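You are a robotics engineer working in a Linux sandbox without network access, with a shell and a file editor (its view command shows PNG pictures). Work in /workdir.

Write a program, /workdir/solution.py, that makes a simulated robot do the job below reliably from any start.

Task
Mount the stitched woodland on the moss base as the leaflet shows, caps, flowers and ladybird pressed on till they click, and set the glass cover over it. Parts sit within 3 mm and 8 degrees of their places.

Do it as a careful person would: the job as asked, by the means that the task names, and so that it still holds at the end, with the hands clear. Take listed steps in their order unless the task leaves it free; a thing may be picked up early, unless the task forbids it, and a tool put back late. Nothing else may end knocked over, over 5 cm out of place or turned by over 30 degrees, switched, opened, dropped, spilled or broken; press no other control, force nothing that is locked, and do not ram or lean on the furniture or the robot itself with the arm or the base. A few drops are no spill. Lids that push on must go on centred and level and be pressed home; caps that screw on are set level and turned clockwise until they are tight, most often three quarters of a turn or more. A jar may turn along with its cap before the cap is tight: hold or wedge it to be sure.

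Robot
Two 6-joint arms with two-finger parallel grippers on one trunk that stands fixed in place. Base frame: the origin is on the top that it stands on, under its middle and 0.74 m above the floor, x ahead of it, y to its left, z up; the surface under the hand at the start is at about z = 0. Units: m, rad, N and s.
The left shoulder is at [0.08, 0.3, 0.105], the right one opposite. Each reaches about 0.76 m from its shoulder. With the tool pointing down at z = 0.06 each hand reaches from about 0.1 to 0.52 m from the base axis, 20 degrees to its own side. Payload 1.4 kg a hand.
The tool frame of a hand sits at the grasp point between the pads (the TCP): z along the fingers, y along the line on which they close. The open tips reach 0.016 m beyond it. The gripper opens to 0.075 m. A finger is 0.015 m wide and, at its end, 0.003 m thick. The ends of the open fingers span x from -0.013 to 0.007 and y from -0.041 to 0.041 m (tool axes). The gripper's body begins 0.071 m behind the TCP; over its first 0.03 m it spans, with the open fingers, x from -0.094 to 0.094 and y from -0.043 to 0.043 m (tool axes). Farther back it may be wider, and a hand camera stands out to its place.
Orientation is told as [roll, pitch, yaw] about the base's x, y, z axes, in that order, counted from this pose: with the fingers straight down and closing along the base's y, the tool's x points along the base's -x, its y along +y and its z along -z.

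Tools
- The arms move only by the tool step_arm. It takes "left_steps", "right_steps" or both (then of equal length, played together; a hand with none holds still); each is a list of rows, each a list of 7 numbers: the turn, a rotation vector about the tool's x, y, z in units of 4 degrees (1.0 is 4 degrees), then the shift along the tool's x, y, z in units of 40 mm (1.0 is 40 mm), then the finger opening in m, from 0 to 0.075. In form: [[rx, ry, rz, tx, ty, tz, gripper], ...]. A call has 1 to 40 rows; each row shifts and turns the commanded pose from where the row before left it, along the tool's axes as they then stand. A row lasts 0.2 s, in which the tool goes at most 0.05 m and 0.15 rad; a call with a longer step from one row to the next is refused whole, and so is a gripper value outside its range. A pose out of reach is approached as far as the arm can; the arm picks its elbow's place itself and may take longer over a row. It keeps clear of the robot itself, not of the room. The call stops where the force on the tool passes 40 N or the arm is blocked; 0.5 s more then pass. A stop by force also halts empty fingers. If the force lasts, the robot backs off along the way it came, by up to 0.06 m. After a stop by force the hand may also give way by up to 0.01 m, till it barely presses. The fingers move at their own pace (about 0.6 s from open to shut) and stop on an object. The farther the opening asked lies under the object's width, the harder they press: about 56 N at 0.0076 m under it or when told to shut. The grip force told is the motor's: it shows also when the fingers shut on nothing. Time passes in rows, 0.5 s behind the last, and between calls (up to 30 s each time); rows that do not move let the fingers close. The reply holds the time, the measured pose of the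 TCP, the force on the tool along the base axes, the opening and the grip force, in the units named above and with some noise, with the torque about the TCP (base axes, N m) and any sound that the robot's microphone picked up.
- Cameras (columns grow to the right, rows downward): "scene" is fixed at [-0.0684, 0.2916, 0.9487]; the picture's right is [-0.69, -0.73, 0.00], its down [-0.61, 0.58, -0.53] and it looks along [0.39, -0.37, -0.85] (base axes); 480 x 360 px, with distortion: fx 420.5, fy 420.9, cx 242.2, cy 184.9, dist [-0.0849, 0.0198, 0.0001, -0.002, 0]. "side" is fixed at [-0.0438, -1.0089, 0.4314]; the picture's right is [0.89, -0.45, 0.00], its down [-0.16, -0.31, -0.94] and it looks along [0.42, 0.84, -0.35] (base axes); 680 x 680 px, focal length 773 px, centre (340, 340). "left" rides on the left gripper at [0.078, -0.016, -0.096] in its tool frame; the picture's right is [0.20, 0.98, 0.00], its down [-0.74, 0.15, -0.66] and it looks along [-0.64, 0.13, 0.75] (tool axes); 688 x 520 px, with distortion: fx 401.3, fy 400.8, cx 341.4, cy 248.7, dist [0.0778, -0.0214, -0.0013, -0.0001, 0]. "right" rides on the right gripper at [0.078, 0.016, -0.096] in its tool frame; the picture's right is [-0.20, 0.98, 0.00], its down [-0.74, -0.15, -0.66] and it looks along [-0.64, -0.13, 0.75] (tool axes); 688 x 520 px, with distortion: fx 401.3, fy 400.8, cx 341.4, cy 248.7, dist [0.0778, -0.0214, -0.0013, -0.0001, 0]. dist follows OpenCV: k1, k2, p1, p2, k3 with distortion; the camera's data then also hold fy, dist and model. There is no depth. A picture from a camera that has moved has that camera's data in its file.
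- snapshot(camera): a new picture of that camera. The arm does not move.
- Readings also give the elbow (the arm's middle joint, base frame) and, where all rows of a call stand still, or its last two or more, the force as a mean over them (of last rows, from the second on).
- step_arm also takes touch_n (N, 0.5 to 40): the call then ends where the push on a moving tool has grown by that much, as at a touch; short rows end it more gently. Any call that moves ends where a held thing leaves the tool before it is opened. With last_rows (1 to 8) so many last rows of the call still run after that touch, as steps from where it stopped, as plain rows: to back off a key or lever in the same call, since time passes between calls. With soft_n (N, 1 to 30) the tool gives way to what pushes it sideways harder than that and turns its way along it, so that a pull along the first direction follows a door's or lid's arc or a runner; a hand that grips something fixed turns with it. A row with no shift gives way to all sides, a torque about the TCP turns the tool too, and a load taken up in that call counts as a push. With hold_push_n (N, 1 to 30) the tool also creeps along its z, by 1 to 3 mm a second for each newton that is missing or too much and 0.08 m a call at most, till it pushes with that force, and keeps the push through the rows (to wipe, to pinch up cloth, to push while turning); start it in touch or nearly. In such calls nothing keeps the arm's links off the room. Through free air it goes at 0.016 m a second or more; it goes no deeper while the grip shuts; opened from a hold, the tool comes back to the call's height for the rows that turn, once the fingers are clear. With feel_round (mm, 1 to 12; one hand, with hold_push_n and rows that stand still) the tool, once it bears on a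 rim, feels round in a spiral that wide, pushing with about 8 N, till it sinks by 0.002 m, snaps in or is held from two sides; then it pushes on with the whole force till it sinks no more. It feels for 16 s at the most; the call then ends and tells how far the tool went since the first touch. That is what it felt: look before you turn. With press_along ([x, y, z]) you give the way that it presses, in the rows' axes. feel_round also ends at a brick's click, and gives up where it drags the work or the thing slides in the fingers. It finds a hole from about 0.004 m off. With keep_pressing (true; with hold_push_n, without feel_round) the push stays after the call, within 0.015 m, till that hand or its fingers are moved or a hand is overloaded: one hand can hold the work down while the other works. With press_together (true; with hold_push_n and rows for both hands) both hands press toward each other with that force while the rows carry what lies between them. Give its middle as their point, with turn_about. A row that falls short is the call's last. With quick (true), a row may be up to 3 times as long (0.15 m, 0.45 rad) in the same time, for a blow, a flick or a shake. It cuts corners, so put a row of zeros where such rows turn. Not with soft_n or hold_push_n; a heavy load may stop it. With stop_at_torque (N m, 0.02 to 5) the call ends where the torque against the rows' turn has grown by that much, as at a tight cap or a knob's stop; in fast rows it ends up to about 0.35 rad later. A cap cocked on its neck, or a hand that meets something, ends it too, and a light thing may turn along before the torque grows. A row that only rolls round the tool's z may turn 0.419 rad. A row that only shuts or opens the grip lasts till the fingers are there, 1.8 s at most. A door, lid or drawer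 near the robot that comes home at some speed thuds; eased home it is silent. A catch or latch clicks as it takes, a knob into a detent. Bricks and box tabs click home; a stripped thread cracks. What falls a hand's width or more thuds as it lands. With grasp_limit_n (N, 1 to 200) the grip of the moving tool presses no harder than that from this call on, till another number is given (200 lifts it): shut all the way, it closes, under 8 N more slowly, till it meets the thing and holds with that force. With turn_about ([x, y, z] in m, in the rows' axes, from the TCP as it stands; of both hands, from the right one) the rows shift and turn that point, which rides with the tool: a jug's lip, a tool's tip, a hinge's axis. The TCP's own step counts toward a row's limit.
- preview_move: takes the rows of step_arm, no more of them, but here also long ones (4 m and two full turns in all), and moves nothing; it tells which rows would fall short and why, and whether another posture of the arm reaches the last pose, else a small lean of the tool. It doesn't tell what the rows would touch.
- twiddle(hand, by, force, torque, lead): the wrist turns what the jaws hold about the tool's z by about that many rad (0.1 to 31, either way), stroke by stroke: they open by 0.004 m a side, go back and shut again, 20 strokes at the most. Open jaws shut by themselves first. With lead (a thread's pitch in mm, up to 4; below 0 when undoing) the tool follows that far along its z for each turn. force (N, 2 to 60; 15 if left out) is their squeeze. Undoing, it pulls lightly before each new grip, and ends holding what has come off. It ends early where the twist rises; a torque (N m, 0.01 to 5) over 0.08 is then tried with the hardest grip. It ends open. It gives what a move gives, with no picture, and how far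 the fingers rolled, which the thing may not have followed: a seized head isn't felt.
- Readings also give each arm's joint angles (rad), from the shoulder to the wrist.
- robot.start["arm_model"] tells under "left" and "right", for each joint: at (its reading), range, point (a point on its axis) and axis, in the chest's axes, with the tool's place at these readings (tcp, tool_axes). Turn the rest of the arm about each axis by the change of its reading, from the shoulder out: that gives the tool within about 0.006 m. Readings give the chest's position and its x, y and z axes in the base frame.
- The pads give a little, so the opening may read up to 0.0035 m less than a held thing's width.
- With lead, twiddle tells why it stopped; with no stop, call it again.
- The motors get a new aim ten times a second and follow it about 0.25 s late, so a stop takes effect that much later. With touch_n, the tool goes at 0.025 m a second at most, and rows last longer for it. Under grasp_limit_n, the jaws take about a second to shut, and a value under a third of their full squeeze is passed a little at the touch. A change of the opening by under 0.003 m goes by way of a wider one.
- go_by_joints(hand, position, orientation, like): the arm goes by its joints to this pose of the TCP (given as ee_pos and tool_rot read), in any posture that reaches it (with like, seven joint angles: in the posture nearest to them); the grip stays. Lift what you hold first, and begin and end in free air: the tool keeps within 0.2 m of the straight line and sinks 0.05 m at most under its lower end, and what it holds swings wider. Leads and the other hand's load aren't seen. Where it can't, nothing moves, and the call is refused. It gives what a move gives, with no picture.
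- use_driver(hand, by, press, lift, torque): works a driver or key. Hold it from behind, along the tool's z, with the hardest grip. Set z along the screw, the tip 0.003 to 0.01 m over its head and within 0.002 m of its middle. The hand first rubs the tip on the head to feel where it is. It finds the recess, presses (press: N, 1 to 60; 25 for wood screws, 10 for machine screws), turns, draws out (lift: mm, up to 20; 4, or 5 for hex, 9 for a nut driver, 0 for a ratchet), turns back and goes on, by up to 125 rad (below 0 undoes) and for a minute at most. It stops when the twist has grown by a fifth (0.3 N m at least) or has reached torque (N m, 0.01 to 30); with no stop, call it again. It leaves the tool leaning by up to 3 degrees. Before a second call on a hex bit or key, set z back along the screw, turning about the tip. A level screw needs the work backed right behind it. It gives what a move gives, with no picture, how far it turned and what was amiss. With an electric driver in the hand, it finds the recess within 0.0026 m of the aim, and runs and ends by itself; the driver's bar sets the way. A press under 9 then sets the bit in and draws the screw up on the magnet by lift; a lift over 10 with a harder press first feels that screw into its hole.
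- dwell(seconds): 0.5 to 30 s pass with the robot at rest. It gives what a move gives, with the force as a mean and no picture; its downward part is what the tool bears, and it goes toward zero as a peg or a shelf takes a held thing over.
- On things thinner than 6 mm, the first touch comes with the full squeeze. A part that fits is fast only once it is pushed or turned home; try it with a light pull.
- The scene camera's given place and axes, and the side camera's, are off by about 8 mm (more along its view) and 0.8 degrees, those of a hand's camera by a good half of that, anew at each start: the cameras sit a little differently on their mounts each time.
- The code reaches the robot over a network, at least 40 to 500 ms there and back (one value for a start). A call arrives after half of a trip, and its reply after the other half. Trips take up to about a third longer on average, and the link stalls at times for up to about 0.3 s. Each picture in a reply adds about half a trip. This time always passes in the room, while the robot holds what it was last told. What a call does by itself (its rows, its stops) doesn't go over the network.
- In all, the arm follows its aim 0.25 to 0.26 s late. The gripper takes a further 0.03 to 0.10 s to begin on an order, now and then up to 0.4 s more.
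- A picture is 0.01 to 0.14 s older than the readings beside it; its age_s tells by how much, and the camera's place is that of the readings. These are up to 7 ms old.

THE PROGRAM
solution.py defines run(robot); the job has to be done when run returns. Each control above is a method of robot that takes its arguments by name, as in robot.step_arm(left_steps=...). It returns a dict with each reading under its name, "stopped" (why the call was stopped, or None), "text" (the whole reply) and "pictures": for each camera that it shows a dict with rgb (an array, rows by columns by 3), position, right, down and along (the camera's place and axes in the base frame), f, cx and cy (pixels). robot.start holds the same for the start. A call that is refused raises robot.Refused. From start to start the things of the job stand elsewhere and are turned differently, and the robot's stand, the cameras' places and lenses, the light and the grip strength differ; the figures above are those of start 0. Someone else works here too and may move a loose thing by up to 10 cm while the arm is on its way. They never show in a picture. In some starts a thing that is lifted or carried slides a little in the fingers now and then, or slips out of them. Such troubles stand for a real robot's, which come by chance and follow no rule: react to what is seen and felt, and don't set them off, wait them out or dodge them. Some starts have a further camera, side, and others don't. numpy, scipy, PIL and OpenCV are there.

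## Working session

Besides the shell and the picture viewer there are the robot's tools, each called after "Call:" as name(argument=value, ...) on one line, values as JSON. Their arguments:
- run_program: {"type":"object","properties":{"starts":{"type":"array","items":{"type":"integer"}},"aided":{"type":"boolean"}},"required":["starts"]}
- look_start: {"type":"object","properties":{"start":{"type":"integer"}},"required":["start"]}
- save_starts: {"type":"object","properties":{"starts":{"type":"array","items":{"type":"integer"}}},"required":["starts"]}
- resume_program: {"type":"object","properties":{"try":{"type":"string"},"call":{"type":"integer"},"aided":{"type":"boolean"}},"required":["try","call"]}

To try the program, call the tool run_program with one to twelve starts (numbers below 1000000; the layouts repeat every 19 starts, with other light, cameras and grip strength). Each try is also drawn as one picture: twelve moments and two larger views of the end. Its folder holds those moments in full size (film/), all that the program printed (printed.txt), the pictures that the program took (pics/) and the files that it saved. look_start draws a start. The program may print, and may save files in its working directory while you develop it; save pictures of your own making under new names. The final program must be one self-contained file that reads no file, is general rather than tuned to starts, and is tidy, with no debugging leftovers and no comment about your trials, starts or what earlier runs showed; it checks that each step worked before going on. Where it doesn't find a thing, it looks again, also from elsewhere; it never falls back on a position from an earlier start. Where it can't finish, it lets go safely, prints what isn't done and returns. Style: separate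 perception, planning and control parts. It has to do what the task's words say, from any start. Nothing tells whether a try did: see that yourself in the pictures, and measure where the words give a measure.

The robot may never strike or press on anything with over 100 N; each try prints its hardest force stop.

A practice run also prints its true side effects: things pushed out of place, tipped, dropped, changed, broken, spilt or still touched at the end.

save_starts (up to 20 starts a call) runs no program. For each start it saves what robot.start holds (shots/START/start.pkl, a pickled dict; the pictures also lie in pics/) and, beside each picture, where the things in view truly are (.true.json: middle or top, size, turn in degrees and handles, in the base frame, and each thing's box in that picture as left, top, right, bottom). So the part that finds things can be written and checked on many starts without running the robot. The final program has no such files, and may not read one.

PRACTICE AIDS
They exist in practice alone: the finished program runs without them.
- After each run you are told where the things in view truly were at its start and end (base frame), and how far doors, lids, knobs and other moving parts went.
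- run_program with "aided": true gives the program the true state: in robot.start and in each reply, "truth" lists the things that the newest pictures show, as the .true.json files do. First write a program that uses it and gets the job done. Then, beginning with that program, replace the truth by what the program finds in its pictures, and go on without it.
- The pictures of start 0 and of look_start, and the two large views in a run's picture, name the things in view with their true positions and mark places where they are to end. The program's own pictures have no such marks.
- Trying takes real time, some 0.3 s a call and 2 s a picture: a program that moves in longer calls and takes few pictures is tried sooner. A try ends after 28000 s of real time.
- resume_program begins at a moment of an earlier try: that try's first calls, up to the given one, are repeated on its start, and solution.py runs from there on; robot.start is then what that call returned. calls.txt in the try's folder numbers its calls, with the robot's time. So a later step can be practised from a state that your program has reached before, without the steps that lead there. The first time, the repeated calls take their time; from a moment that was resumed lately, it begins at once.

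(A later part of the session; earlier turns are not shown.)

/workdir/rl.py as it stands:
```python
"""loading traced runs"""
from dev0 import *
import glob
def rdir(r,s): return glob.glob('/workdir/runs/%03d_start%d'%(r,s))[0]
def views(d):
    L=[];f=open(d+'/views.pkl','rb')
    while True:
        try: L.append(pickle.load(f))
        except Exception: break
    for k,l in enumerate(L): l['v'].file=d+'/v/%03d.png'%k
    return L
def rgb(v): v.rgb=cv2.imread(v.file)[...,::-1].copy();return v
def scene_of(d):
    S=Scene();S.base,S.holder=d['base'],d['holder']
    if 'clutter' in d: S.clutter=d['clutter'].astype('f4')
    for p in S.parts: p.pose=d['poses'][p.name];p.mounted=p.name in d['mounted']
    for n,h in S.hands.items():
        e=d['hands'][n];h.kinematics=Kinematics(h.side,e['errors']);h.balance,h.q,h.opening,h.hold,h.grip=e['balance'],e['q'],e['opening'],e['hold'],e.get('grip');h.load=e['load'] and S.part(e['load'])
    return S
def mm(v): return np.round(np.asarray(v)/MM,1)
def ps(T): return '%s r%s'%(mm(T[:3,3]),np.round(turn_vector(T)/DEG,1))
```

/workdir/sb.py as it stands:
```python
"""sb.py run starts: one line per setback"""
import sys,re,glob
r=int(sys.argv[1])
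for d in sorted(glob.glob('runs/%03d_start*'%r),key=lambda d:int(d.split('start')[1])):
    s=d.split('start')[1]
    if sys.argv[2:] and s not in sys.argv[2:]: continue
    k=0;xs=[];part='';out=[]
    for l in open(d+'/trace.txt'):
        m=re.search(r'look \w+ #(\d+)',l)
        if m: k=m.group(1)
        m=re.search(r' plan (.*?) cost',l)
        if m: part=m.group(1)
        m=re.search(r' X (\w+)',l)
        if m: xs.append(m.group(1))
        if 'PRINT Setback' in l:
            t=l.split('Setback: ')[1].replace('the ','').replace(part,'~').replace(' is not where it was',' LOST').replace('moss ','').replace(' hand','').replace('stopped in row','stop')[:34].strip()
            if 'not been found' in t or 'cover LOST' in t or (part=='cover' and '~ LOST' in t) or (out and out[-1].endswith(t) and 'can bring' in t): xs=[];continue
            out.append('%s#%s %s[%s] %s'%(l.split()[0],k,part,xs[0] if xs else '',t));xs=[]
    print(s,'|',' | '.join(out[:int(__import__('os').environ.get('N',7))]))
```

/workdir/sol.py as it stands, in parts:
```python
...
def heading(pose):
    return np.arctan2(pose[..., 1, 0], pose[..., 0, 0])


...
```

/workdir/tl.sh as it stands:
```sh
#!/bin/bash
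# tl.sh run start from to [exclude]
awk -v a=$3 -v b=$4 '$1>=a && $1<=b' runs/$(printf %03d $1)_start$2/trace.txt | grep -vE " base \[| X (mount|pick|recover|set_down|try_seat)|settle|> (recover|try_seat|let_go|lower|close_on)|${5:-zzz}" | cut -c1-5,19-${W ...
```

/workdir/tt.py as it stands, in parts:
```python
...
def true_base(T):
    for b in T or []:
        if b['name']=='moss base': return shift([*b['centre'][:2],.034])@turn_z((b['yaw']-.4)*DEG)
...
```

```bash
cd /workdir && N=14 python3 sb.py 18 0; W=170 ./tl.sh 18 0 585 660
```

```text
0 | 102#20 inner acorn[mount] ~ did not go home. | 109#21 inner acorn[lower] ~ LOST. | 194#44 snail[close_on] stop 1 (left): force on tool passe | 198#45 snail[pick] ~ LOST. | 541#137 tall stem[mount] ~ did not go home. | 553#140 tall stem[pick] ~ LOST. | 596#153 tall stem[try_seat] base LOST. | 611#156 tall stem[lower] ~ LOST. | 677#174 white flower[clear_way] no can bring ~ to its place. | 704#181 blue flower[pick] ~ LOST. | 742#192 red cap[try_seat] base LOST. | 756#197 red cap[try_seat] base LOST. | 771#203 red cap[seek_base] base is not in sight. | 786#209 red cap[seek_base] base is not in sight.
 585 look left #151
 585 watch_base off [4.8 -1.9 31. ] 
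 585 measure_load 0.84/0.84 hold [3.1 -0.1 1.1] r[-0.7 -3.2 0.3] off [5.9 -0.8 30.1] T [4.6 -1.4 31.5] tilt 1
 586 glide miss [-0.9 -1.7 -0.4] F[-2. 3.7 -0.6] w11.6 off [2.2 -0.8 15.6]
 587 look left #152
 587 watch_base off [1.6 -0.9 15.3] T [3.6 -0.4 16.5] tilt 3
 587 measure_load 0.89/0.89 hold [2.1 0. 1.1] r[-0.5 -1.7 0.2] off [1. -1.4 15.9] T [3.6 -0.4 16.5] tilt 3
 594 dip 7.9 F[-0.7 1.4 2.4] w11.6 off [-0.5 -2. 10.3]
 595 press 13 F[-0.1 -0.3 14.1] w11.6 off [-0.7 -5. -2.4] 
 596 look left #153
 596 NOMATCH False
 596 PRINT Setback: the moss base is not where it was.
 599 travel left [0.8 -0.3 1.35 1.3 0. 0. ] miss [-0.1 -0.2 -1.1]
 600 travel right [-0.8 -0.3 1.35 1.3 -0. -0. ] miss [0.2 1.1 3.1]
 600 > seek_base 
 601 travel right [-0.44 -0.16 2.08 1.47 0.96 0.96] miss [0.5 -1.2 0.3]
 602 look right #154
 603 travel right [0.76 0.2 1.25 1.33 -0.08 1.81] miss [0.4 -2. -0.2]
 604 look right #155
 604 > put_away left
 604 > set_down left
 605 travel right [-0.8 -0.3 1.35 1.3 -0. -0. ] miss [1.1 -0.1 -0.4]
 606 travel left [-1.16 -0.18 2.1 0.75 -0.24 0.35] miss [1. 1.3 1.5]
 607 glide miss [0.9 1.4 0.6] F[1. 0.1 3. ] w11.6 
 608 relax 
 610 glide miss [-0.1 0. -0.5] F[-0.4 0.5 -2.9] w31.6 
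 611 look left #156
 611 confirm tall stem 0.13 [0. -0. 0.] r[0. 0. 0.]
 611 X lower Lost the tall stem is not where it was
 611 X put_away Lost the tall stem is not where it was
 611 PRINT Setback: the tall stem is not where it was.
 611 > seek ['tall stem']
 612 travel left [-1.28 -0.34 2.09 1.07 -0.11 1.66] miss [1.1 -0.6 0.7]
 613 look left #157
 614 travel left [-1.16 0.09 1.67 1.43 -0.45 0.45] miss [-0.4 0.4 -0.9]
 615 look left #158
 616 travel left [-1.13 -0.05 1.88 1.21 -0.03 -1.25] miss [-2.3 -0.8 0.5]
 617 look left #159
 617 = [('tall stem', '[156.8 -0.8 5.2] r[15.9 123.6 124.6]')]
 617 seated False tall stem 0.70 [-267.8 -144.5 -55.1] r[-76.2 -47.5 0. ] T tilt 91
 617 plan tall stem cost 9.2 right 9/29/-110 pick takers
 617 > pick ('right', 'tall stem', '[156.8 -0.8 5.2] r[15.9 123.6 124.6]')
 619 travel left [0.8 -0.3 1.35 1.3 0. 0. ] miss [-0.5 1.8 -1.4]
 620 travel right [1.19 0.11 2.02 0.68 0.18 -0.11] miss [1.6 -0.6 1.3]
 621 look right #160
 621 confirm tall stem 0.87 [-1.2 1.7 -0.4] r[-0.4 0.1 0. ]
 622 glide miss [0.2 -1.9 7. ] F[1. -1.5 7.7] w19.4 
 622 move_in dz 0.4
 625 = F[0.1 0.1 1.5] w8.2
 626 glide miss [0.2 0.7 -0.5] F[-0.4 -0.3 -2.1] w8.2 
 627 look right #161
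 627 measure_load 0.87/0.87 hold [-0.5 -0.4 3.6] r[0.1 0.2 -0.1] T tilt 90
 627 plan tall stem cost 6.6 right 9/27/-110 takers
 627 > hand_over right
 628 travel right [0.53 -0.06 1.77 0.05 0.81 -1.18] miss [-0.8 1.6 -3.9]
 630 travel left [-0.29 -0.37 1.87 0.35 -0.91 1.36] miss [2. 1.5 -0.5]
 631 look left #162
 632 look right #163
 632 measure_load 0.38/0.87 hold [-0.5 -0.4 3.6] r[0.1 0.2 -0.1] T tilt 68
 633 glide miss [0.3 0.6 1.1] F[-1.6 1. -2. ] w29.6 
 634 = F[-2.2 2.3 -0.2] w11.6
 635 relax 
 637 glide miss [0.6 1. 1.8] F[3.2 2.4 2.2] w17.0 
 638 look left #164
 639 look right #165
 639 measure_load 0.59/0.59 hold [-0.1 0.1 0.7] r[-0.1 -0.8 0. ] T tilt 68
 639 plan tall stem cost 1.2 left 13/64/-29 
 639 > mount ('left', 'tall stem')
 640 travel right [-0.8 -0.3 1.35 1.3 -0. -0. ] miss [1.7 0.2 -1. ]
 641 travel left [-0.7 0.68 0.94 1. 0.07 -0.2 ] miss [1.3 1.4 0.3]
 642 look left #166
 642 watch_base off [-0.9 2.7 26.3] 
 642 measure_load 0.91/0.91 hold [0. 0.1 0.7] r[-0.1 -1. -0. ] off [-0.8 2.7 26.2] T [-0.5 2.2 26.5] tilt 1
 643 glide miss [0.7 1.6 -3.8] F[1.8 -1.1 1.9] w11.6 off [-0.3 1.6 12.2]
 644 look left #167
 644 watch_base off [-0. 2.4 12.2] T [0.9 2.1 12.5] tilt 1
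 644 measure_load 0.89/0.89 hold [-0. 0.2 0.7] r[0. -1. -0.1] off [0. 2.4 12.2] T [0.9 2.1 12.5] tilt 1
 647 dip 15.8 F[-1.5 2.1 1.3] w11.6 off [-0.1 0.3 9.3]
 648 press 13 F[0.8 -1.2 14.8] w11.6 off [-2.5 -0.3 -3.2] 
 649 look left #168
 649 watch_base off [-0.3 0.2 -0.2] T [1.5 -0. 0.5] tilt 1
 650 press 23 F[-2.3 1.5 22.8] w11.6 off [-5.1 -1. -9.2] 
 650 = True
 651 relax off [2.4 0. 2.6]
 653 glide miss [0.9 0.3 0.4] F[-0.1 0. -2.6] w31.6 
 653 seated True tall stem 0.89 [0. 0. -0.] r[0. 0. 0.] T [0.8 -0.7 0.5] tilt 0
 654 look left #169
 654 watch_base 
 654 > check_seated 
 654 seated True tall stem 0.89 [-0.2 0.2 -0.1] r[-0.1 -0.3 0. ] T [0.8 -0.7 0.5] tilt 0
 654 plan yellow cap cost 1.8 right 34/7/10 pick 
 654 > pick ('right', 'yellow cap', '[458.1 -290.4 0. ] r[0.2 0.3 4.4]')
 656 travel right [-0.2 0.5 1.54 1.1 0.2 1.62] miss [-0.3 -2.1 1.1]
 657 look right #170
 657 confirm yellow cap 0.78 [-0.5 1.8 -0.8] r[-0. -0. -1.1]
 658 glide miss [-1.3 -1.9 4.5] F[0.8 -1.6 6.2] w44.9 
 658 move_in dz -2.0
```

```bash
cd /workdir && cat mv.py && C=3 H=330 python3 mv.py 18 0:153 0:192 0:197 0:200 0:203 18:88
```

```text
"""mv.py run s:k s:k ... : full small pictures from several starts; env SEG, N, C"""
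from rl import *
from ov import PAL
E=os.environ.get;r=int(sys.argv[1]);T=[];N=int(E('N',300));Ls={}
for a in sys.argv[2:]:
    s,k=map(int,a.split(':'));d=rdir(r,s);L=Ls.setdefault(s,None) or views(d);Ls[s]=L;v=rgb(L[k]['v']);v.balance=pickle.load(open(d+'/cache.pkl','rb'))['hands'][v.hand]['balance'];ims=[]
    for im in [v.rgb]+([PAL[v.labels].repeat(2,0).repeat(2,1)] if E('SEG') else []):
        if E('H'): h=int(E('H'));im=im[max(175-h,0):max(175-h,0)+2*h,344-h:344+h]
        ims.append(cv2.resize(np.ascontiguousarray(im[...,::-1]),(N,N*im.shape[0]//im.shape[1]),interpolation=cv2.INTER_AREA))
    cv2.putText(ims[0],a+' '+v.hand[0],(3,14),0,.5,(0,255,255));T.append(np.vstack(ims))
C=int(E('C',5));T+=[T[0]*0]*(-len(T)%C if len(T)>C else 0)
cv2.imwrite('/workdir/v/a.png',np.vstack([np.hstack(T[i:i+C]) for i in range(0,len(T),C)]))
```

View /workdir/v/a.png

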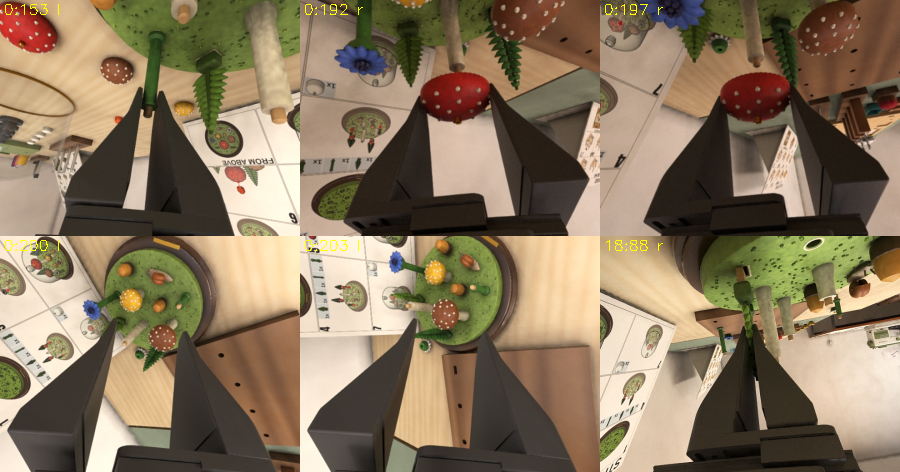

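```bash
cd /workdir && cat rl.py tt.py | head -80; cat > t_bm.py <<'EOF'
from rl import *
from tt import *
r,s=map(int,sys.argv[1:3]);d=rdir(r,s);L=views(d);last=None
for k,e in enumerate(L):
    try: b=true_base(e['truth'])
    except Exception as x: b=None
    if b is None: continue
    if last is None or norm((b-last)[:3,3])>.004 or abs(heading(b)-heading(last))>.04:
        print(k,mm(b[:3,3]),round(float(heading(b)/DEG),1));last=b
EOF
python3 t_bm.py 18 0
```

```text
"""loading traced runs"""
from dev0 import *
import glob
def rdir(r,s): return glob.glob('/workdir/runs/%03d_start%d'%(r,s))[0]
def views(d):
    L=[];f=open(d+'/views.pkl','rb')
    while True:
        try: L.append(pickle.load(f))
        except Exception: break
    for k,l in enumerate(L): l['v'].file=d+'/v/%03d.png'%k
    return L
def rgb(v): v.rgb=cv2.imread(v.file)[...,::-1].copy();return v
def scene_of(d):
    S=Scene();S.base,S.holder=d['base'],d['holder']
    if 'clutter' in d: S.clutter=d['clutter'].astype('f4')
    for p in S.parts: p.pose=d['poses'][p.name];p.mounted=p.name in d['mounted']
    for n,h in S.hands.items():
        e=d['hands'][n];h.kinematics=Kinematics(h.side,e['errors']);h.balance,h.q,h.opening,h.hold,h.grip=e['balance'],e['q'],e['opening'],e['hold'],e.get('grip');h.load=e['load'] and S.part(e['load'])
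    return S
def mm(v): return np.round(np.asarray(v)/MM,1)
def ps(T): return '%s r%s'%(mm(T[:3,3]),np.round(turn_vector(T)/DEG,1))
"""trace lines between two views, with the truth of the load relative to its seat"""
from rl import *
def true_of(T,part,near):
    c=[t for t in T or [] if abs(t['size'][2]-part.shape.height)<.0009 and norm(np.array(t['centre'])-near)<.05]
    return min(c,key=lambda t:norm(np.array(t['centre'])-near)) if c else None
def true_base(T):
    for b in T or []:
        if b['name']=='moss base': return shift([*b['centre'][:2],.034])@turn_z((b['yaw']-.4)*DEG)
if __name__=='__main__':
  r,s,a,b=map(int,sys.argv[1:5]);d=rdir(r,s);L=views(d);on=False;K={p.name:p for p in make_kit()};t=None
  for line in open(d+'/trace.txt'):
    m=re.search(r'look \w+ #(\d+)',line)
    if m:
        k=int(m.group(1));on=a<=k<b;l=L[k];st=l['state'];ld=st['hands'][l['v'].hand]['load']
        if on and ld:
            p=K[ld];t=true_of(l['truth'],p,l['v'].eye+.14*l['v'].rays([[340,150]])[0]);B=true_base(l['truth'])
        continue
    if on and 'anchored' not in line and 'travel' not in line:
        x=''
        if 'measure offset' in line and t and B is not None:
            S=scene_of(st);x=' TRUE mid %s tilt %d'%(mm(apply(inverse(S.seat(S.part(p.name)))@S.base@inverse(B),np.array(t['centre']))-p.shape.middle).round(),t['tilt'])
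        print(line[:5]+line[18:150].strip()+x)
0 [ 316. -130.   34.] -90.4
18 [ 313. -127.   34.] -90.4
21 [ 307. -126.   34.] -89.4
154 [417.   9.  34.] -42.4
```

```bash
cd /workdir && grep -c NOMATCH runs/018_start*/trace.txt | sed 's/runs.018_start//;s/.trace.txt//' | tr '\n' ' '; echo; W=150 ./tl.sh 18 0 85 110 "look|travel|watch_base"; W=150 ./tl.sh 18 0 470 555 "look|travel|relax|glide|watch_base"
```

```text
0:3 10:0 11:0 13:0 14:0 15:0 18:1 2:0 4:0 6:0 8:0 9:0 
 85 learn_from_touch [2.8 0.5 -2.9] r[0.2 -10.6 -0.4]
 86 relax off [-0.8 0.1 13.9]
 87 dip -6.0 F[2.4 2.2 -4.1] w17.7 off [-1.2 -0.4 14.2]
 87 = False
 88 measure_load 0.75/0.75 hold [2.7 0.5 -2.8] r[0.2 -11.1 -0.4] off [-0.8 -1.5 11.9] T [-2. -2.5 4. ] tilt 9
 89 glide miss [-1.6 -2.5 -3.9] F[0.6 2.8 -2.6] w17.7 off [0.2 -0.5 12. ]
 90 measure_load 0.72/0.72 hold [2.8 0.5 -2.8] r[0.3 -10.9 -0.4] off [-0.8 -1.4 12.2] T [-2. -2.5 4. ] tilt 9
 97 dip 10.5 F[-4.1 -1.7 7.3] w17.7 off [-0.1 -1.8 12.6]
 98 press 13 F[0.1 0.1 14.3] w17.7 off [0.2 -3.6 10. ] 
 99 learn_from_touch [2.7 0.5 -2.7] r[0.3 -10.9 -0.4]
 100 relax off [-0.7 0.1 13.7]
 101 dip -6.0 F[1.6 3. -3.8] w17.7 off [-1.4 -0.7 13.9]
 101 = False
 102 glide miss [-4.9 1. -6.6] F[-0.6 -0.4 -2.8] w17.7 off [-1.2 -5.4 19.3]
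 102 PRINT Setback: the inner acorn did not go home.
 103 > put_away right
 103 > set_down right
 105 glide miss [-0.5 -0.2 10.6] F[0.4 3.5 9.6] w17.7 off [284.7 57.1 -15. ]
 106 relax off [284.9 57. -14.2]
 108 glide miss [-0.1 -0.5 -0.7] F[-0.6 -0.4 -2.7] w37.7 
 109 confirm inner acorn 0.00 [0. 0. -0.] r[0. 0. 0.]
 109 X lower Lost the inner acorn is not where it was
 109 X put_away Lost the inner acorn is not where it was
 109 PRINT Setback: the inner acorn is not where it was.
 109 > seek ['inner acorn']
 470 press 13 F[1.1 0.1 11.6] w11.6 off [0.4 1.5 9.2] 
 471 learn_from_touch [9.2 2.2 -4.9] r[-0.4 -8.8 0.1]
 473 dip -6.0 F[2.9 0.5 -3.4] w11.6 off [-1.8 3.6 13.3]
 473 = False
 474 measure_load 0.75/0.75 hold [9.3 2.3 -5.4] r[-0.1 -5.7 0.1] off [0.5 -1.4 12.5] T [-0.5 9.5 5.5] tilt 16
 476 measure_load 0.73/0.73 hold [7.7 2.4 -5.8] r[-0.2 -3.3 0.1] off [0.8 -2.8 14. ] T [-0.4 8.5 6.5] tilt 13
 478 measure_load 0.72/0.72 hold [7.4 2.3 -5.9] r[-0.4 -2.3 0.2] off [0.9 -3.9 15.8] T [0.6 7.5 8.5] tilt 11
 480 measure_load 0.67/0.67 hold [6.4 2.1 -6.1] r[-0.6 -0.7 0.4] off [1.1 -4.9 16.1] T [0.6 6.5 8.5] tilt 10
 488 dip 12.2 F[-4.1 -2.1 6.2] w11.6 off [1.7 -2.8 12.8]
 489 press 13 F[-0.2 -0.8 14.7] w11.6 off [2.5 -4.6 10.4] 
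 490 learn_from_touch [6.5 2.1 -6.4] r[-0.6 -0.7 0.4]
 492 dip -6.0 F[2.1 2.1 -3.2] w11.6 off [-0.9 -1. 13.8]
 492 = False
 493 measure_load 0.61/0.61 hold [7.6 1.9 -6.4] r[-0.7 -0.7 0.5] off [0.7 -3.7 11.5] T [-0.4 7.5 4.5] tilt 12
 495 measure_load 0.62/0.62 hold [7.8 2.1 -6.3] r[-0.5 -1.4 0.3] off [0.7 -3.5 11.8] T [-0.4 6.5 4.5] tilt 11
 497 measure_load 0.66/0.66 hold [8. 2.3 -6.2] r[-0.3 -1.8 0.2] off [0.8 -3.1 11.9] T [-0.4 7.5 5.5] tilt 12
 499 measure_load 0.73/0.73 hold [10. 2.6 -5.7] r[0.1 -5.4 -0.1] off [0.3 -0.5 10.7] T [-0.4 7.5 5.5] tilt 12
 507 dip 12.2 F[-4.1 -2.2 5.4] w11.6 off [-1. 0.7 11.2]
 508 press 13 F[0.9 0.3 14.7] w11.6 off [0.3 0.6 9. ] 
 509 learn_from_touch [10.5 2.7 -7.6] r[0.1 -5.4 -0.1]
 511 dip -6.0 F[1.6 1. -2.8] w11.6 off [-1.7 3.2 13.7]
 511 = False
 512 measure_load 0.72/0.72 hold [11.2 3.1 -7.9] r[0.7 -3.6 -0.3] off [0.7 -1. 12.3] T [-1.5 10.5 5.5] tilt 18
 514 dip 9.3 F[-3.2 -2.1 6. ] w11.6 off [1.1 -1.1 11.7]
 515 press 13 F[1.7 0.6 13.1] w11.6 off [1.9 1. 9.1] 
 516 learn_from_touch [11.6 3.2 -9.5] r[0.7 -3.6 -0.3]
 518 dip -6.0 F[2.8 1.5 -2.4] w11.6 off [-2.2 4.2 14.2]
 518 = False
 519 measure_load 0.62/0.62 hold [11.7 3.4 -9.9] r[0.9 -1.4 -0.5] off [0.4 -0.5 13. ] T [-1.5 12.5 5.5] tilt 21
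 521 measure_load 0.66/0.66 hold [11.6 3.3 -10. ] r[0.8 -0.7 -0.5] off [0.9 -1.5 14. ] T [-0.5 11.5 6.5] tilt 18
 528 dip 11.7 F[-3.2 -2.1 6.1] w11.6 off [-0.5 0.6 12.3]
 529 press 13 F[1.4 -0.2 14.8] w11.6 off [0.3 2.1 9. ] 
 530 learn_from_touch [12. 3.4 -11.6] r[0.8 -0.7 -0.5]
 532 dip -6.0 F[2.9 1.6 -3.5] w11.6 off [-2.6 7. 13.9]
 532 = False
 533 measure_load 0.60/0.60 hold [13.7 3.2 -11.8] r[0.9 0.2 -0.6] off [-0.1 1.1 11.9] T [-2.5 14.5 4.5] tilt 23
 536 dip 11.9 F[-1.8 -1. 4. ] w11.6 off [0.4 2.4 10.9]
 537 press 13 F[2.2 0. 12.7] w11.6 off [1.2 4.5 6.7] 
 538 learn_from_touch [14.7 3.5 -16.2] r[0.9 0.2 -0.6]
 540 dip -6.0 F[3.7 1.9 -2.8] w11.6 off [-2.9 7.6 14.5]
 540 = False
 541 PRINT Setback: the tall stem did not go home.
 542 > put_away right
 542 > set_down right
 548 confirm tall stem 0.36 [2. -2.5 -0.1] r[-0. -0. 0.4]
 548 plan tall stem cost 2.0 right 9/26/20 pick 
 548 > pick ('right', 'tall stem', '[125.2 -597.1 -0.1] r[0. -0.4 -33. ]')
 550 confirm cover 0.74 [0.9 2.5 0.5] r[-0.2 -0.1 1.8]
 553 confirm tall stem 0.33 [-0. -0. -0.] r[0. 0. 0.]
 553 PRINT Setback: the tall stem is not where it was.
 553 > seek ['tall stem']
```

```bash
cd /workdir && W=150 ./tl.sh 18 0 425 470 "look|travel|relax|watch_base" | sed -n '/plan tall stem/,$p'; W=150 ./tl.sh 18 0 0 45 "look|travel|relax|watch_base"
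```

```text
 434 plan tall stem cost 2.7 right 13/63/-30 pick 
 434 > pick ('right', 'tall stem', '[419. 120. 6.9] r[0. -0.3 6.1]')
 436 confirm tall stem 0.72 [-3.5 -4.2 -1.6] r[0.6 -0.2 -0.2]
 437 glide miss [-3.2 1.7 -0.8] F[-5.1 -5.8 -2.6] w31.6 
 437 move_in dz 0.0
 439 = F[-4. -4.5 -0.3] w11.6
 440 glide miss [-0.4 0.6 -0.1] F[-5.4 -6. -3.5] w11.6 
 441 measure_load 0.84/0.84 hold [3.2 0.9 0.2] r[-0.9 -3.2 0.5] T tilt 1
 441 plan tall stem cost 1.1 right 13/65/-27 
 441 > mount ('right', 'tall stem')
 443 measure_load 0.71/0.71 hold [2.7 1.6 0.1] r[-0.5 -2.2 0.2] off [1.1 0.3 27.7] T [0.6 6.5 23.5] tilt 5
 444 glide miss [-1.8 -0.7 0.2] F[2.4 1.4 2. ] w11.6 off [0.6 -1.5 16.2]
 445 measure_load 0.74/0.74 hold [2.7 1.7 0.1] r[-0.3 -2.4 -0.1] off [0.6 -1.2 16. ] T [0.6 4.5 11.5] tilt 4
 452 dip 13.2 F[-3.5 -1.4 6.7] w11.6 off [-0.3 3.3 15.2]
 453 press 13 F[1.3 1.2 10. ] w11.6 off [2.7 -1.6 7.6] 
 454 learn_from_touch [3.9 2. -4. ] r[-0.3 -2.4 -0.1]
 456 dip -6.0 F[2.6 3. -3.6] w11.6 off [-0.2 -1.6 13.4]
 456 = False
 457 measure_load 0.63/0.63 hold [5.5 2. -3.9] r[-0.6 -3.3 0.1] off [0.7 -3.4 11.2] T [0.6 5.5 4.5] tilt 9
 458 glide miss [-3.2 -0.4 -4.9] F[-1.9 0.8 -5.3] w11.6 off [0.3 -3.3 11.3]
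 459 measure_load 0.70/0.70 hold [7.3 2.1 -3.6] r[-0.5 -6.3 0.1] off [0.3 -1.7 10.4] T [0.6 5.5 4.5] tilt 9
 460 glide miss [-2.1 -0.5 -5.7] F[-2.5 -0.1 -5.4] w11.6 off [0.6 -1.9 10.4]
 461 measure_load 0.75/0.75 hold [7.6 2.2 -3.5] r[-0.3 -6.7 0.1] off [0.4 -1.7 10.8] T [-0.4 6.5 4.5] tilt 11
 462 glide miss [-2.5 -0.7 -4.9] F[-1.9 0.1 -6.2] w11.6 off [0.6 -2.2 11.2]
 463 measure_load 0.76/0.76 hold [8.7 2.1 -3.2] r[-0.4 -8.8 0.1] off [0.1 -0.6 10.5] T [0.6 6.5 5.5] tilt 11
 464 glide miss [-1.5 -0.5 -5.7] F[-3.4 -0.9 -5.4] w11.6 off [0.4 -1.1 10.4]
 469 dip 12.6 F[-3. -2.2 7.5] w11.6 off [-1.2 3.2 14.5]
 470 press 13 F[1.1 0.1 11.6] w11.6 off [0.4 1.5 9.2] 
 6 missing []
 6 plan inner acorn cost 1.7 right 19/20/10 pick 
 6 > pick ('right', 'inner acorn', '[476.6 -72.2 0.7] r[-0.1 -0.6 0.9]')
 9 confirm inner acorn 0.65 [0.8 -1.3 -0.6] r[0.2 0.2 0.4]
 10 glide miss [0.4 0.7 0.1] F[-0.5 -0.2 0.9] w37.1 
 10 move_in dz 0.0
 11 = F[-0.5 0.3 1.3] w17.7
 12 glide miss [0. 1. -0.2] F[-1. 0.3 -1.8] w17.7 
 13 measure_load 0.55/0.55 hold [1. 0.3 0.2] r[0.1 -4.5 0. ] T [-37.3 183.3 4. ] tilt 2
 13 plan inner acorn cost 0.8 right 19/19/15 
 13 > mount ('right', 'inner acorn')
 15 measure_load 0.70/0.70 hold [0.8 0. 0.3] r[-0.5 -8.8 -0.2] off [-0.8 -0.9 25.9] T [-0.1 -0.4 22. ] tilt 5
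 16 glide miss [-0.5 -0.6 -0.5] F[1.1 -0.6 0.9] w17.7 off [-0.1 -0.1 15.5]
 17 measure_load 0.79/0.79 hold [0.8 0. 0.3] r[-1.1 -8.3 -0.3] off [0.2 -0. 15.7] T [-0.1 -0.4 11. ] tilt 8
 23 dip 12.7 F[-4.6 -1.2 8.9] w17.7 off [0.1 0.5 14.6]
 24 press 13 F[1. 0.6 11.4] w17.7 off [-0.2 -3.3 8.1] 
 25 learn_from_touch [2.1 0.2 -1.6] r[-1.1 -8.3 -0.3]
 27 dip -6.0 F[3.3 2.9 -4.4] w17.7 off [-1.6 0.6 13.6]
 27 = False
 28 measure_load 0.74/0.74 hold [1.9 0.3 -1.6] r[-1.1 -9.6 -0.3] off [-1. -1.7 11.6] T [-2. -2.5 5. ] tilt 9
 35 dip 12.6 F[-3.7 -1.4 5.6] w17.7 off [-0.1 -1.4 11.3]
 36 press 13 F[-0.8 1.1 14.6] w17.7 off [0.2 -3. 8.9] 
 37 learn_from_touch [2.4 0.4 -2.3] r[-1.1 -9.6 -0.3]
 39 dip -6.0 F[2. 1.3 -2.7] w17.7 off [-1.4 -1.1 14. ]
 39 = False
 40 measure_load 0.72/0.72 hold [2.2 0.4 -2.2] r[-0.8 -10.6 -0.3] off [-1.1 -1.9 11.8] T [-3. -1.5 5. ] tilt 10
```

```bash
cd /workdir && W=150 ./tl.sh 18 2 232 240 "look|travel|relax"; W=150 ./tl.sh 18 13 224 228 "look|travel|relax";W=150 ./tl.sh 18 13 274 278 "look|travel|relax"; SEG=1 N=300 C=3 H=170 python3 mv.py 18 2:60 13:59 13:74
```

```text
 232 watch_base off [0.4 -0.1 1.3] T [-0.6 2.2 1.5] tilt 3
 233 press 23 F[-1.6 0.6 25. ] w4.3 off [-1.7 -2.3 -3.2] 
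 233 = True
 236 glide miss [-0.2 -0.6 -3.9] F[-4.8 2.6 -3.9] w23.0 
 236 seated True tall fern 0.36 [0. -0. 0.] r[0. 0. 0.] T [0.4 0.2 1.5] tilt 0
 237 watch_base 
 237 > check_seated 
 237 seated True tall fern 0.36 [-0.1 -0.4 -1.2] r[0.4 -0.1 -0.5] T [0.4 0.2 1.5] tilt 0
 237 X check_seated Lost the tall fern does not sit in its place
 237 PRINT Setback: the tall fern does not sit in its place.
 237 > seek ['tall fern']
 226 glide miss [-3.3 -3.2 -14.1] F[4.1 5.1 0.6] w23.2 
 226 seated True short fern 0.52 [-0. 0. -0.] r[0. 0. 0.] T [1.1 -0.2 1.5] tilt 0
 227 watch_base 
 227 > check_seated 
 227 seated False short fern 0.52 [-0.1 -0.1 -4.5] r[0.2 -0.1 -1. ] T [1.1 -0.2 1.5] tilt 0
 227 X check_seated Lost the short fern does not sit in its place
 227 PRINT Setback: the short fern does not sit in its place.
 227 > seek ['short fern']
 276 glide miss [0.7 0.6 -1.1] F[-0.1 0.9 -2.4] w28.2 
 276 seated True tall stem 0.62 [-0. -0. -0.] r[0. 0. 0.] T [0.6 -0.5 0.5] tilt 0
 277 watch_base 
 277 > check_seated 
 277 seated False tall stem 0.62 [0.2 0.1 -3.4] r[0. 0.1 -0. ] T [0.6 -0.5 0.5] tilt 0
 277 X check_seated Lost the tall stem does not sit in its place
 277 PRINT Setback: the tall stem does not sit in its place.
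 277 > seek ['tall stem']
```

View /workdir/v/a.png

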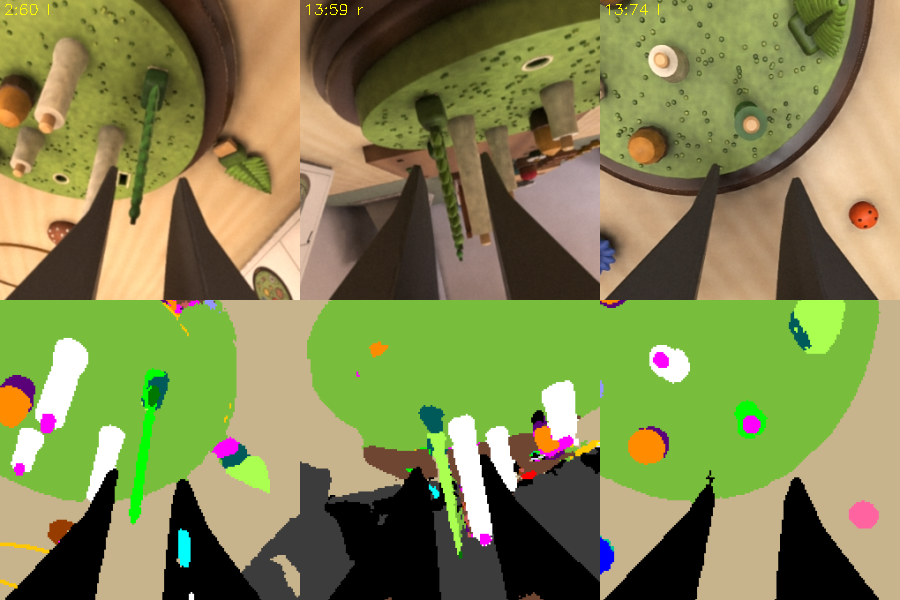

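```bash
cd /workdir && W=150 ./tl.sh 18 2 340 400 "look|travel|relax|watch_base|measure|seated|dip|press|learn" | head -40; grep -n "yellow cap" runs/018_start2/trace.txt | cut -c1-140 | head; python3 - <<'EOF'
from rl import *
L=views(rdir(18,2))
import re
for l in open(rdir(18,2)+'/trace.txt'):
    if 'look' in l and 345<int(l.split()[0])<390: print(l.split()[0],l.split()[-1],end='; ')
EOF
```

```text
 340 = [('short fern', '[457.6 -137.6 10.2] r[48.8 104.8 93.3]')]
 340 plan short fern cost 16.5 left 14/2/100 pick takers
 340 > pick ('left', 'short fern', '[457.6 -137.6 10.2] r[48.8 104.8 93.3]')
 344 confirm short fern 0.70 [0.7 4.6 -0.7] r[0.3 -0.3 -4.3]
 345 glide miss [-1.5 -0.9 6.5] F[-1.4 0.6 5.4] w24.2 
 345 move_in dz -0.0
 352 glide miss [-1. 0.7 -2.7] F[2.4 -5. 0.2] w26.1 
 352 X close_on Lost the left hand did not get hold of the short fern
 352 PRINT Setback: the left hand did not get hold of the short fern.
 352 > seek ['short fern']
 366 = [('short fern', '[477.2 -150.4 5.6] r[33.2 112.6 106.5]')]
 366 plan short fern cost inf None None 
 366 > clear_way 
 366 plan short fern cost inf None None 
 366 plan short fern cost inf None None 
 366 plan short fern cost inf None None 
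 366 plan short fern cost inf None None 
 366 plan short fern cost inf None None 
 366 plan short fern cost inf None None 
 366 plan_aside short fern cost inf None None 
 366 > slide ('short fern', 'left', array([3., -21.]))
 369 confirm short fern 0.73 [-2.9 4.1 -0.4] r[0.2 -0.3 -0.1]
 370 glide miss [-2.1 -0.8 9.4] F[0.7 0.8 4.9] w28.9 
 371 glide miss [4.2 0.9 4.3] F[-6.5 6.1 -0.3] w28.9 
 372 glide miss [0.1 -1.2 1.1] F[-7.5 5.6 -1.7] w28.9 
 372 > seek ['short fern']
 378 = [('short fern', '[478.5 -156. 8.6] r[30.5 111.4 107.4]')]
 378 plan short fern cost inf None None 
 378 > clear_way 
 378 plan short fern cost inf None None 
 378 plan short fern cost inf None None 
 378 plan short fern cost inf None None 
 378 plan short fern cost inf None None 
 378 plan short fern cost inf None None 
 378 plan short fern cost inf None None 
 378 plan_aside short fern cost inf None None 
 378 > slide ('short fern', 'left', array([0.9, -31. ]))
 382 confirm short fern 0.67 [-2. 6.8 -1.6] r[0.5 -0.3 2.8]
 383 glide miss [-2.8 0.7 9.4] F[2.8 1.3 6.1] w25.0 
 384 glide miss [5.1 1.7 4.5] F[-6.4 6.7 -0.4] w25.0 
945: 519 1173.2   161  plan yellow cap cost inf None None 
947: 519 1173.2   161   plan yellow cap cost inf None None 
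948: 519 1173.2   161   plan yellow cap cost inf None None 
949: 519 1173.2   162   plan yellow cap cost inf None None 
950: 519 1173.2   162   plan yellow cap cost inf None None 
951: 519 1173.2   162   plan yellow cap cost inf None None 
952: 519 1173.2   162   plan yellow cap cost inf None None 
953: 519 1173.2   162   plan_aside yellow cap cost inf None None 
954: 519 1173.2   165   X clear_way Trouble no hand can bring the yellow cap to its place
955: 519 1173.2   165  PRINT Setback: no hand can bring the yellow cap to its place.
354 #110; 356 #111; 358 #112; 360 #113; 362 #114; 364 #115; 366 #116; 369 #117; 374 #118; 376 #119; 378 #120; 382 #121; 387 #122; 
```

```bash
cd /workdir && python3 - <<'EOF'
import cv2,glob,numpy as np
fs=sorted(glob.glob('runs/018_start2/film/*'));print(len(fs),fs[0],fs[-1])
a=cv2.imread(glob.glob('shots/2/pics/*scene.png')[0])
b=[cv2.resize(cv2.imread('runs/018_start2/v/%03d.png'%k),(476,360),interpolation=cv2.INTER_AREA) for k in (109,117,121)]
cv2.imwrite('v/a.png',np.vstack([np.hstack([a[:,:476],b[0]]),np.hstack(b[1:])]))
EOF
grep -E " plan short fern" runs/018_start2/trace.txt | head -3 | cut -c1-120; grep -E "PRINT" runs/018_start2/trace.txt | cut -c1-5,20-120 | uniq -f1 -c | head -20; timeout 300 python3 t_route.py 2 | cut -c1-600
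```

```text
12 runs/018_start2/film/00_0s.png runs/018_start2/film/11_1502s.png
 328  677.5    57  plan short fern cost inf None None 
 328  677.5    58   plan short fern cost inf None None 
 328  677.5    59   plan short fern cost inf None None 
      1  237 PRINT Setback: the tall fern does not sit in its place.
      2  267 PRINT Setback: the tall fern has not been found.
      1  352 PRINT Setback: the left hand did not get hold of the short fern.
      1  384 PRINT Setback: out of the left hand's reach.
      1  384 PRINT Setback: no hand can bring the short fern to its place.
      1  431 PRINT Setback: the tall fern is not where it was.
      2  461 PRINT Setback: the tall fern has not been found.
      3  501 PRINT Setback: no hand can bring the short fern to its place.
      1  503 PRINT Setback: the tall fern is not where it was.
      6  519 PRINT Setback: no hand can bring the short fern to its place.
     12  519 PRINT Setback: no hand can bring the yellow cap to its place.
      1  642 PRINT Not done: short fern, yellow cap, cover.
2: tall fern l hand 20/15/-100 14.8; 
  short fern INF [inf inf 0.9 4.5] [ 0.47 -0.06  0.  ] alone inf; 
  yellow cap INF [inf inf 0.6 0.9] [ 0.47 -0.24  0.01] alone inf; brown cap r  42/9/30 5.8; ladybird r  18/9/30 5.0; cpu 12
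```

View /workdir/v/a.png

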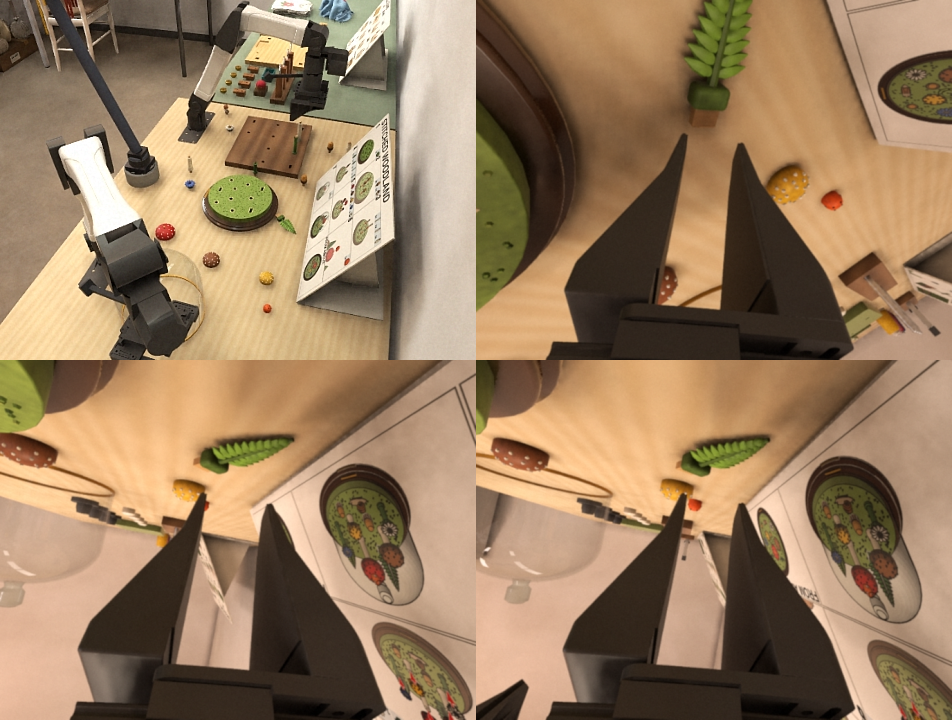

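```bash
cd /workdir && cat t_map.py; cat t_inf.py; timeout 200 python3 t_inf.py 2:yellow_cap 2:short_fern
```

```text
from t_route import *
T=[]
for n in map(int,sys.argv[1:]):
    S=getscene(n);H=(S.clutter<0).sum(2);a=cv2.applyColorMap(np.clip(H*10,0,255).astype(np.uint8),cv2.COLORMAP_JET);a[H==0]=235;k=5;a=a.repeat(k,0).repeat(k,1).copy()
    px=lambda p:tuple(np.rint(((p-CLUTTER_CORNER)[1::-1]/CLUTTER_PITCH+.5)*k).astype(int))
    cv2.circle(a,px(S.base[:3,3]),int(10.6*k),(0,150,0),1);cv2.polylines(a,[np.array([px(apply(S.holder,np.r_[HOLDER_SIZE/2*s,0])) for s in([1,1],[1,-1],[-1,-1],[-1,1])])],True,(0,70,140))
    for p in S.parts:
        for b in placed(p.pose,p.shape.balls): cv2.circle(a,px(b[:3]),int(b[3]*100*k+.5),(0,0,0),1)
    for s in(1,-1): cv2.circle(a,px(swivel_point(s)),5*k,(90,90,90),-1)
    y=px(S.holder[:3,3])[0];a=a[18*k:95*k,max(y-45*k,0):y+30*k][::-1,::-1].copy();cv2.putText(a,str(n),(5,370),0,.8,0,2)
    import glob;im=cv2.imread(glob.glob('shots/%d/pics/*scene.png'%n)[0]);T.append(np.vstack([a,cv2.resize(im,(a.shape[1],a.shape[1]*3//4),interpolation=cv2.INTER_AREA)]))
cv2.imwrite('v/a.png',np.hstack(T))
"""t_inf.py layout:part ... why no pick"""
from t_route import *
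for a in sys.argv[1:]:
    n,nm=a.split(':');S=getscene(int(n));p=S.part(nm.replace('_',' '))
    for o in S.parts[:S.parts.index(p)]: o.pose=S.seat(o)
    sh=p.shape;G=grips_of(sh);print(a,p.pose[:3,3].round(3),p.pose[:3,2].round(2),'holder %.0f'%(S.outside_holder(apply(p.pose,sh.corners)).min()/MM))
    for h in S.hands.values():
        sp=Space.at_best(S,h,S.parts[S.parts.index(p):]);out=[];foot=S.ground_distance(apply(p.pose,sh.corners)).min()
        for g in G:
            T=p.pose@sh.spins(True)@g.pose;hs=S.ground_distance(apply(T,finger_corners(g.width+8*MM)));back=np.maximum(foot-hs.min(1),0)/np.maximum(-T[:,2,2],.1);T=T@shift(-Z*back[:,None])
            q=h.kinematics.motors(np.stack([T,T@g.retreat,shift(sh.lift)@T],1));room=joint_room(q).min(1)
            for j in np.flatnonzero((joint_room(q[:,0])>0)&(back<.008)&(T[:,2,2]<.1)):
                qq=q[j][~np.isnan(q[j,:,0])];b=replace(h,opening=g.width+7*MM).balls(qq);gr=S.ground_distance(b[...,:3]+Z*(4*MM-foot))-b[...,3];cl=S.clutter_distance(b[...,:3])-b[...,3];fx=stand_distance(b[...,:3])-b[...,3];sg=self_gap(h.side,qq).min();al=sp.gaps(b,4*MM-foot).min()
                out.append((min(al,sg,(room[j]-.05)/10,.0066-back[j]),'%s room %.2f/%.2f back %.1f ground %.1f(%d) clutter %.0f fixed %.0f(%d) self %.0f all %.0f'%(gs(g),joint_room(q[j,0]),room[j],back[j]/MM,gr.min()/MM,gr.min(0).argmin(),cl.min()/MM,fx.min()/MM,fx.min(0).argmin(),sg/MM,al/MM)))
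        for o in sorted(out)[::-1][:2]: print('   ',h.name[0],o[1])
2:yellow_cap [ 0.472 -0.24  -0.   ] [ 0. -0.  1.] holder 360
    l 34/8/-50 room 0.18/0.10 back 1.7 ground -6.8(62) clutter 52 fixed 45(63) self 203 all -7
    l 34/8/-50 room 0.13/0.04 back 1.8 ground -14.9(62) clutter 50 fixed 45(63) self 202 all -15
    r 34/9/0 room 0.12/0.12 back 0.0 ground 5.8(1) clutter 7 fixed 59(63) self 174 all 6
    r 34/9/10 room 0.28/0.18 back 0.0 ground 5.5(1) clutter 9 fixed 55(63) self 170 all 6
2:short_fern [ 0.441 -0.032  0.008] [ 0.8  -0.6  -0.08] holder 162
    l 20/15/-110 room 0.24/0.06 back 3.1 ground 2.1(26) clutter 43 fixed 48(63) self 124 all -3
    l 20/15/-110 room 0.19/-0.02 back 5.2 ground 1.1(26) clutter 51 fixed 47(63) self 115 all 1
    r 20/14/-125 room 0.55/0.45 back 4.5 ground -0.4(26) clutter -5 fixed 55(63) self 184 all -6
    r 20/18/-125 room 0.55/0.45 back 4.8 ground 0.8(26) clutter -5 fixed 55(63) self 184 all -6
```

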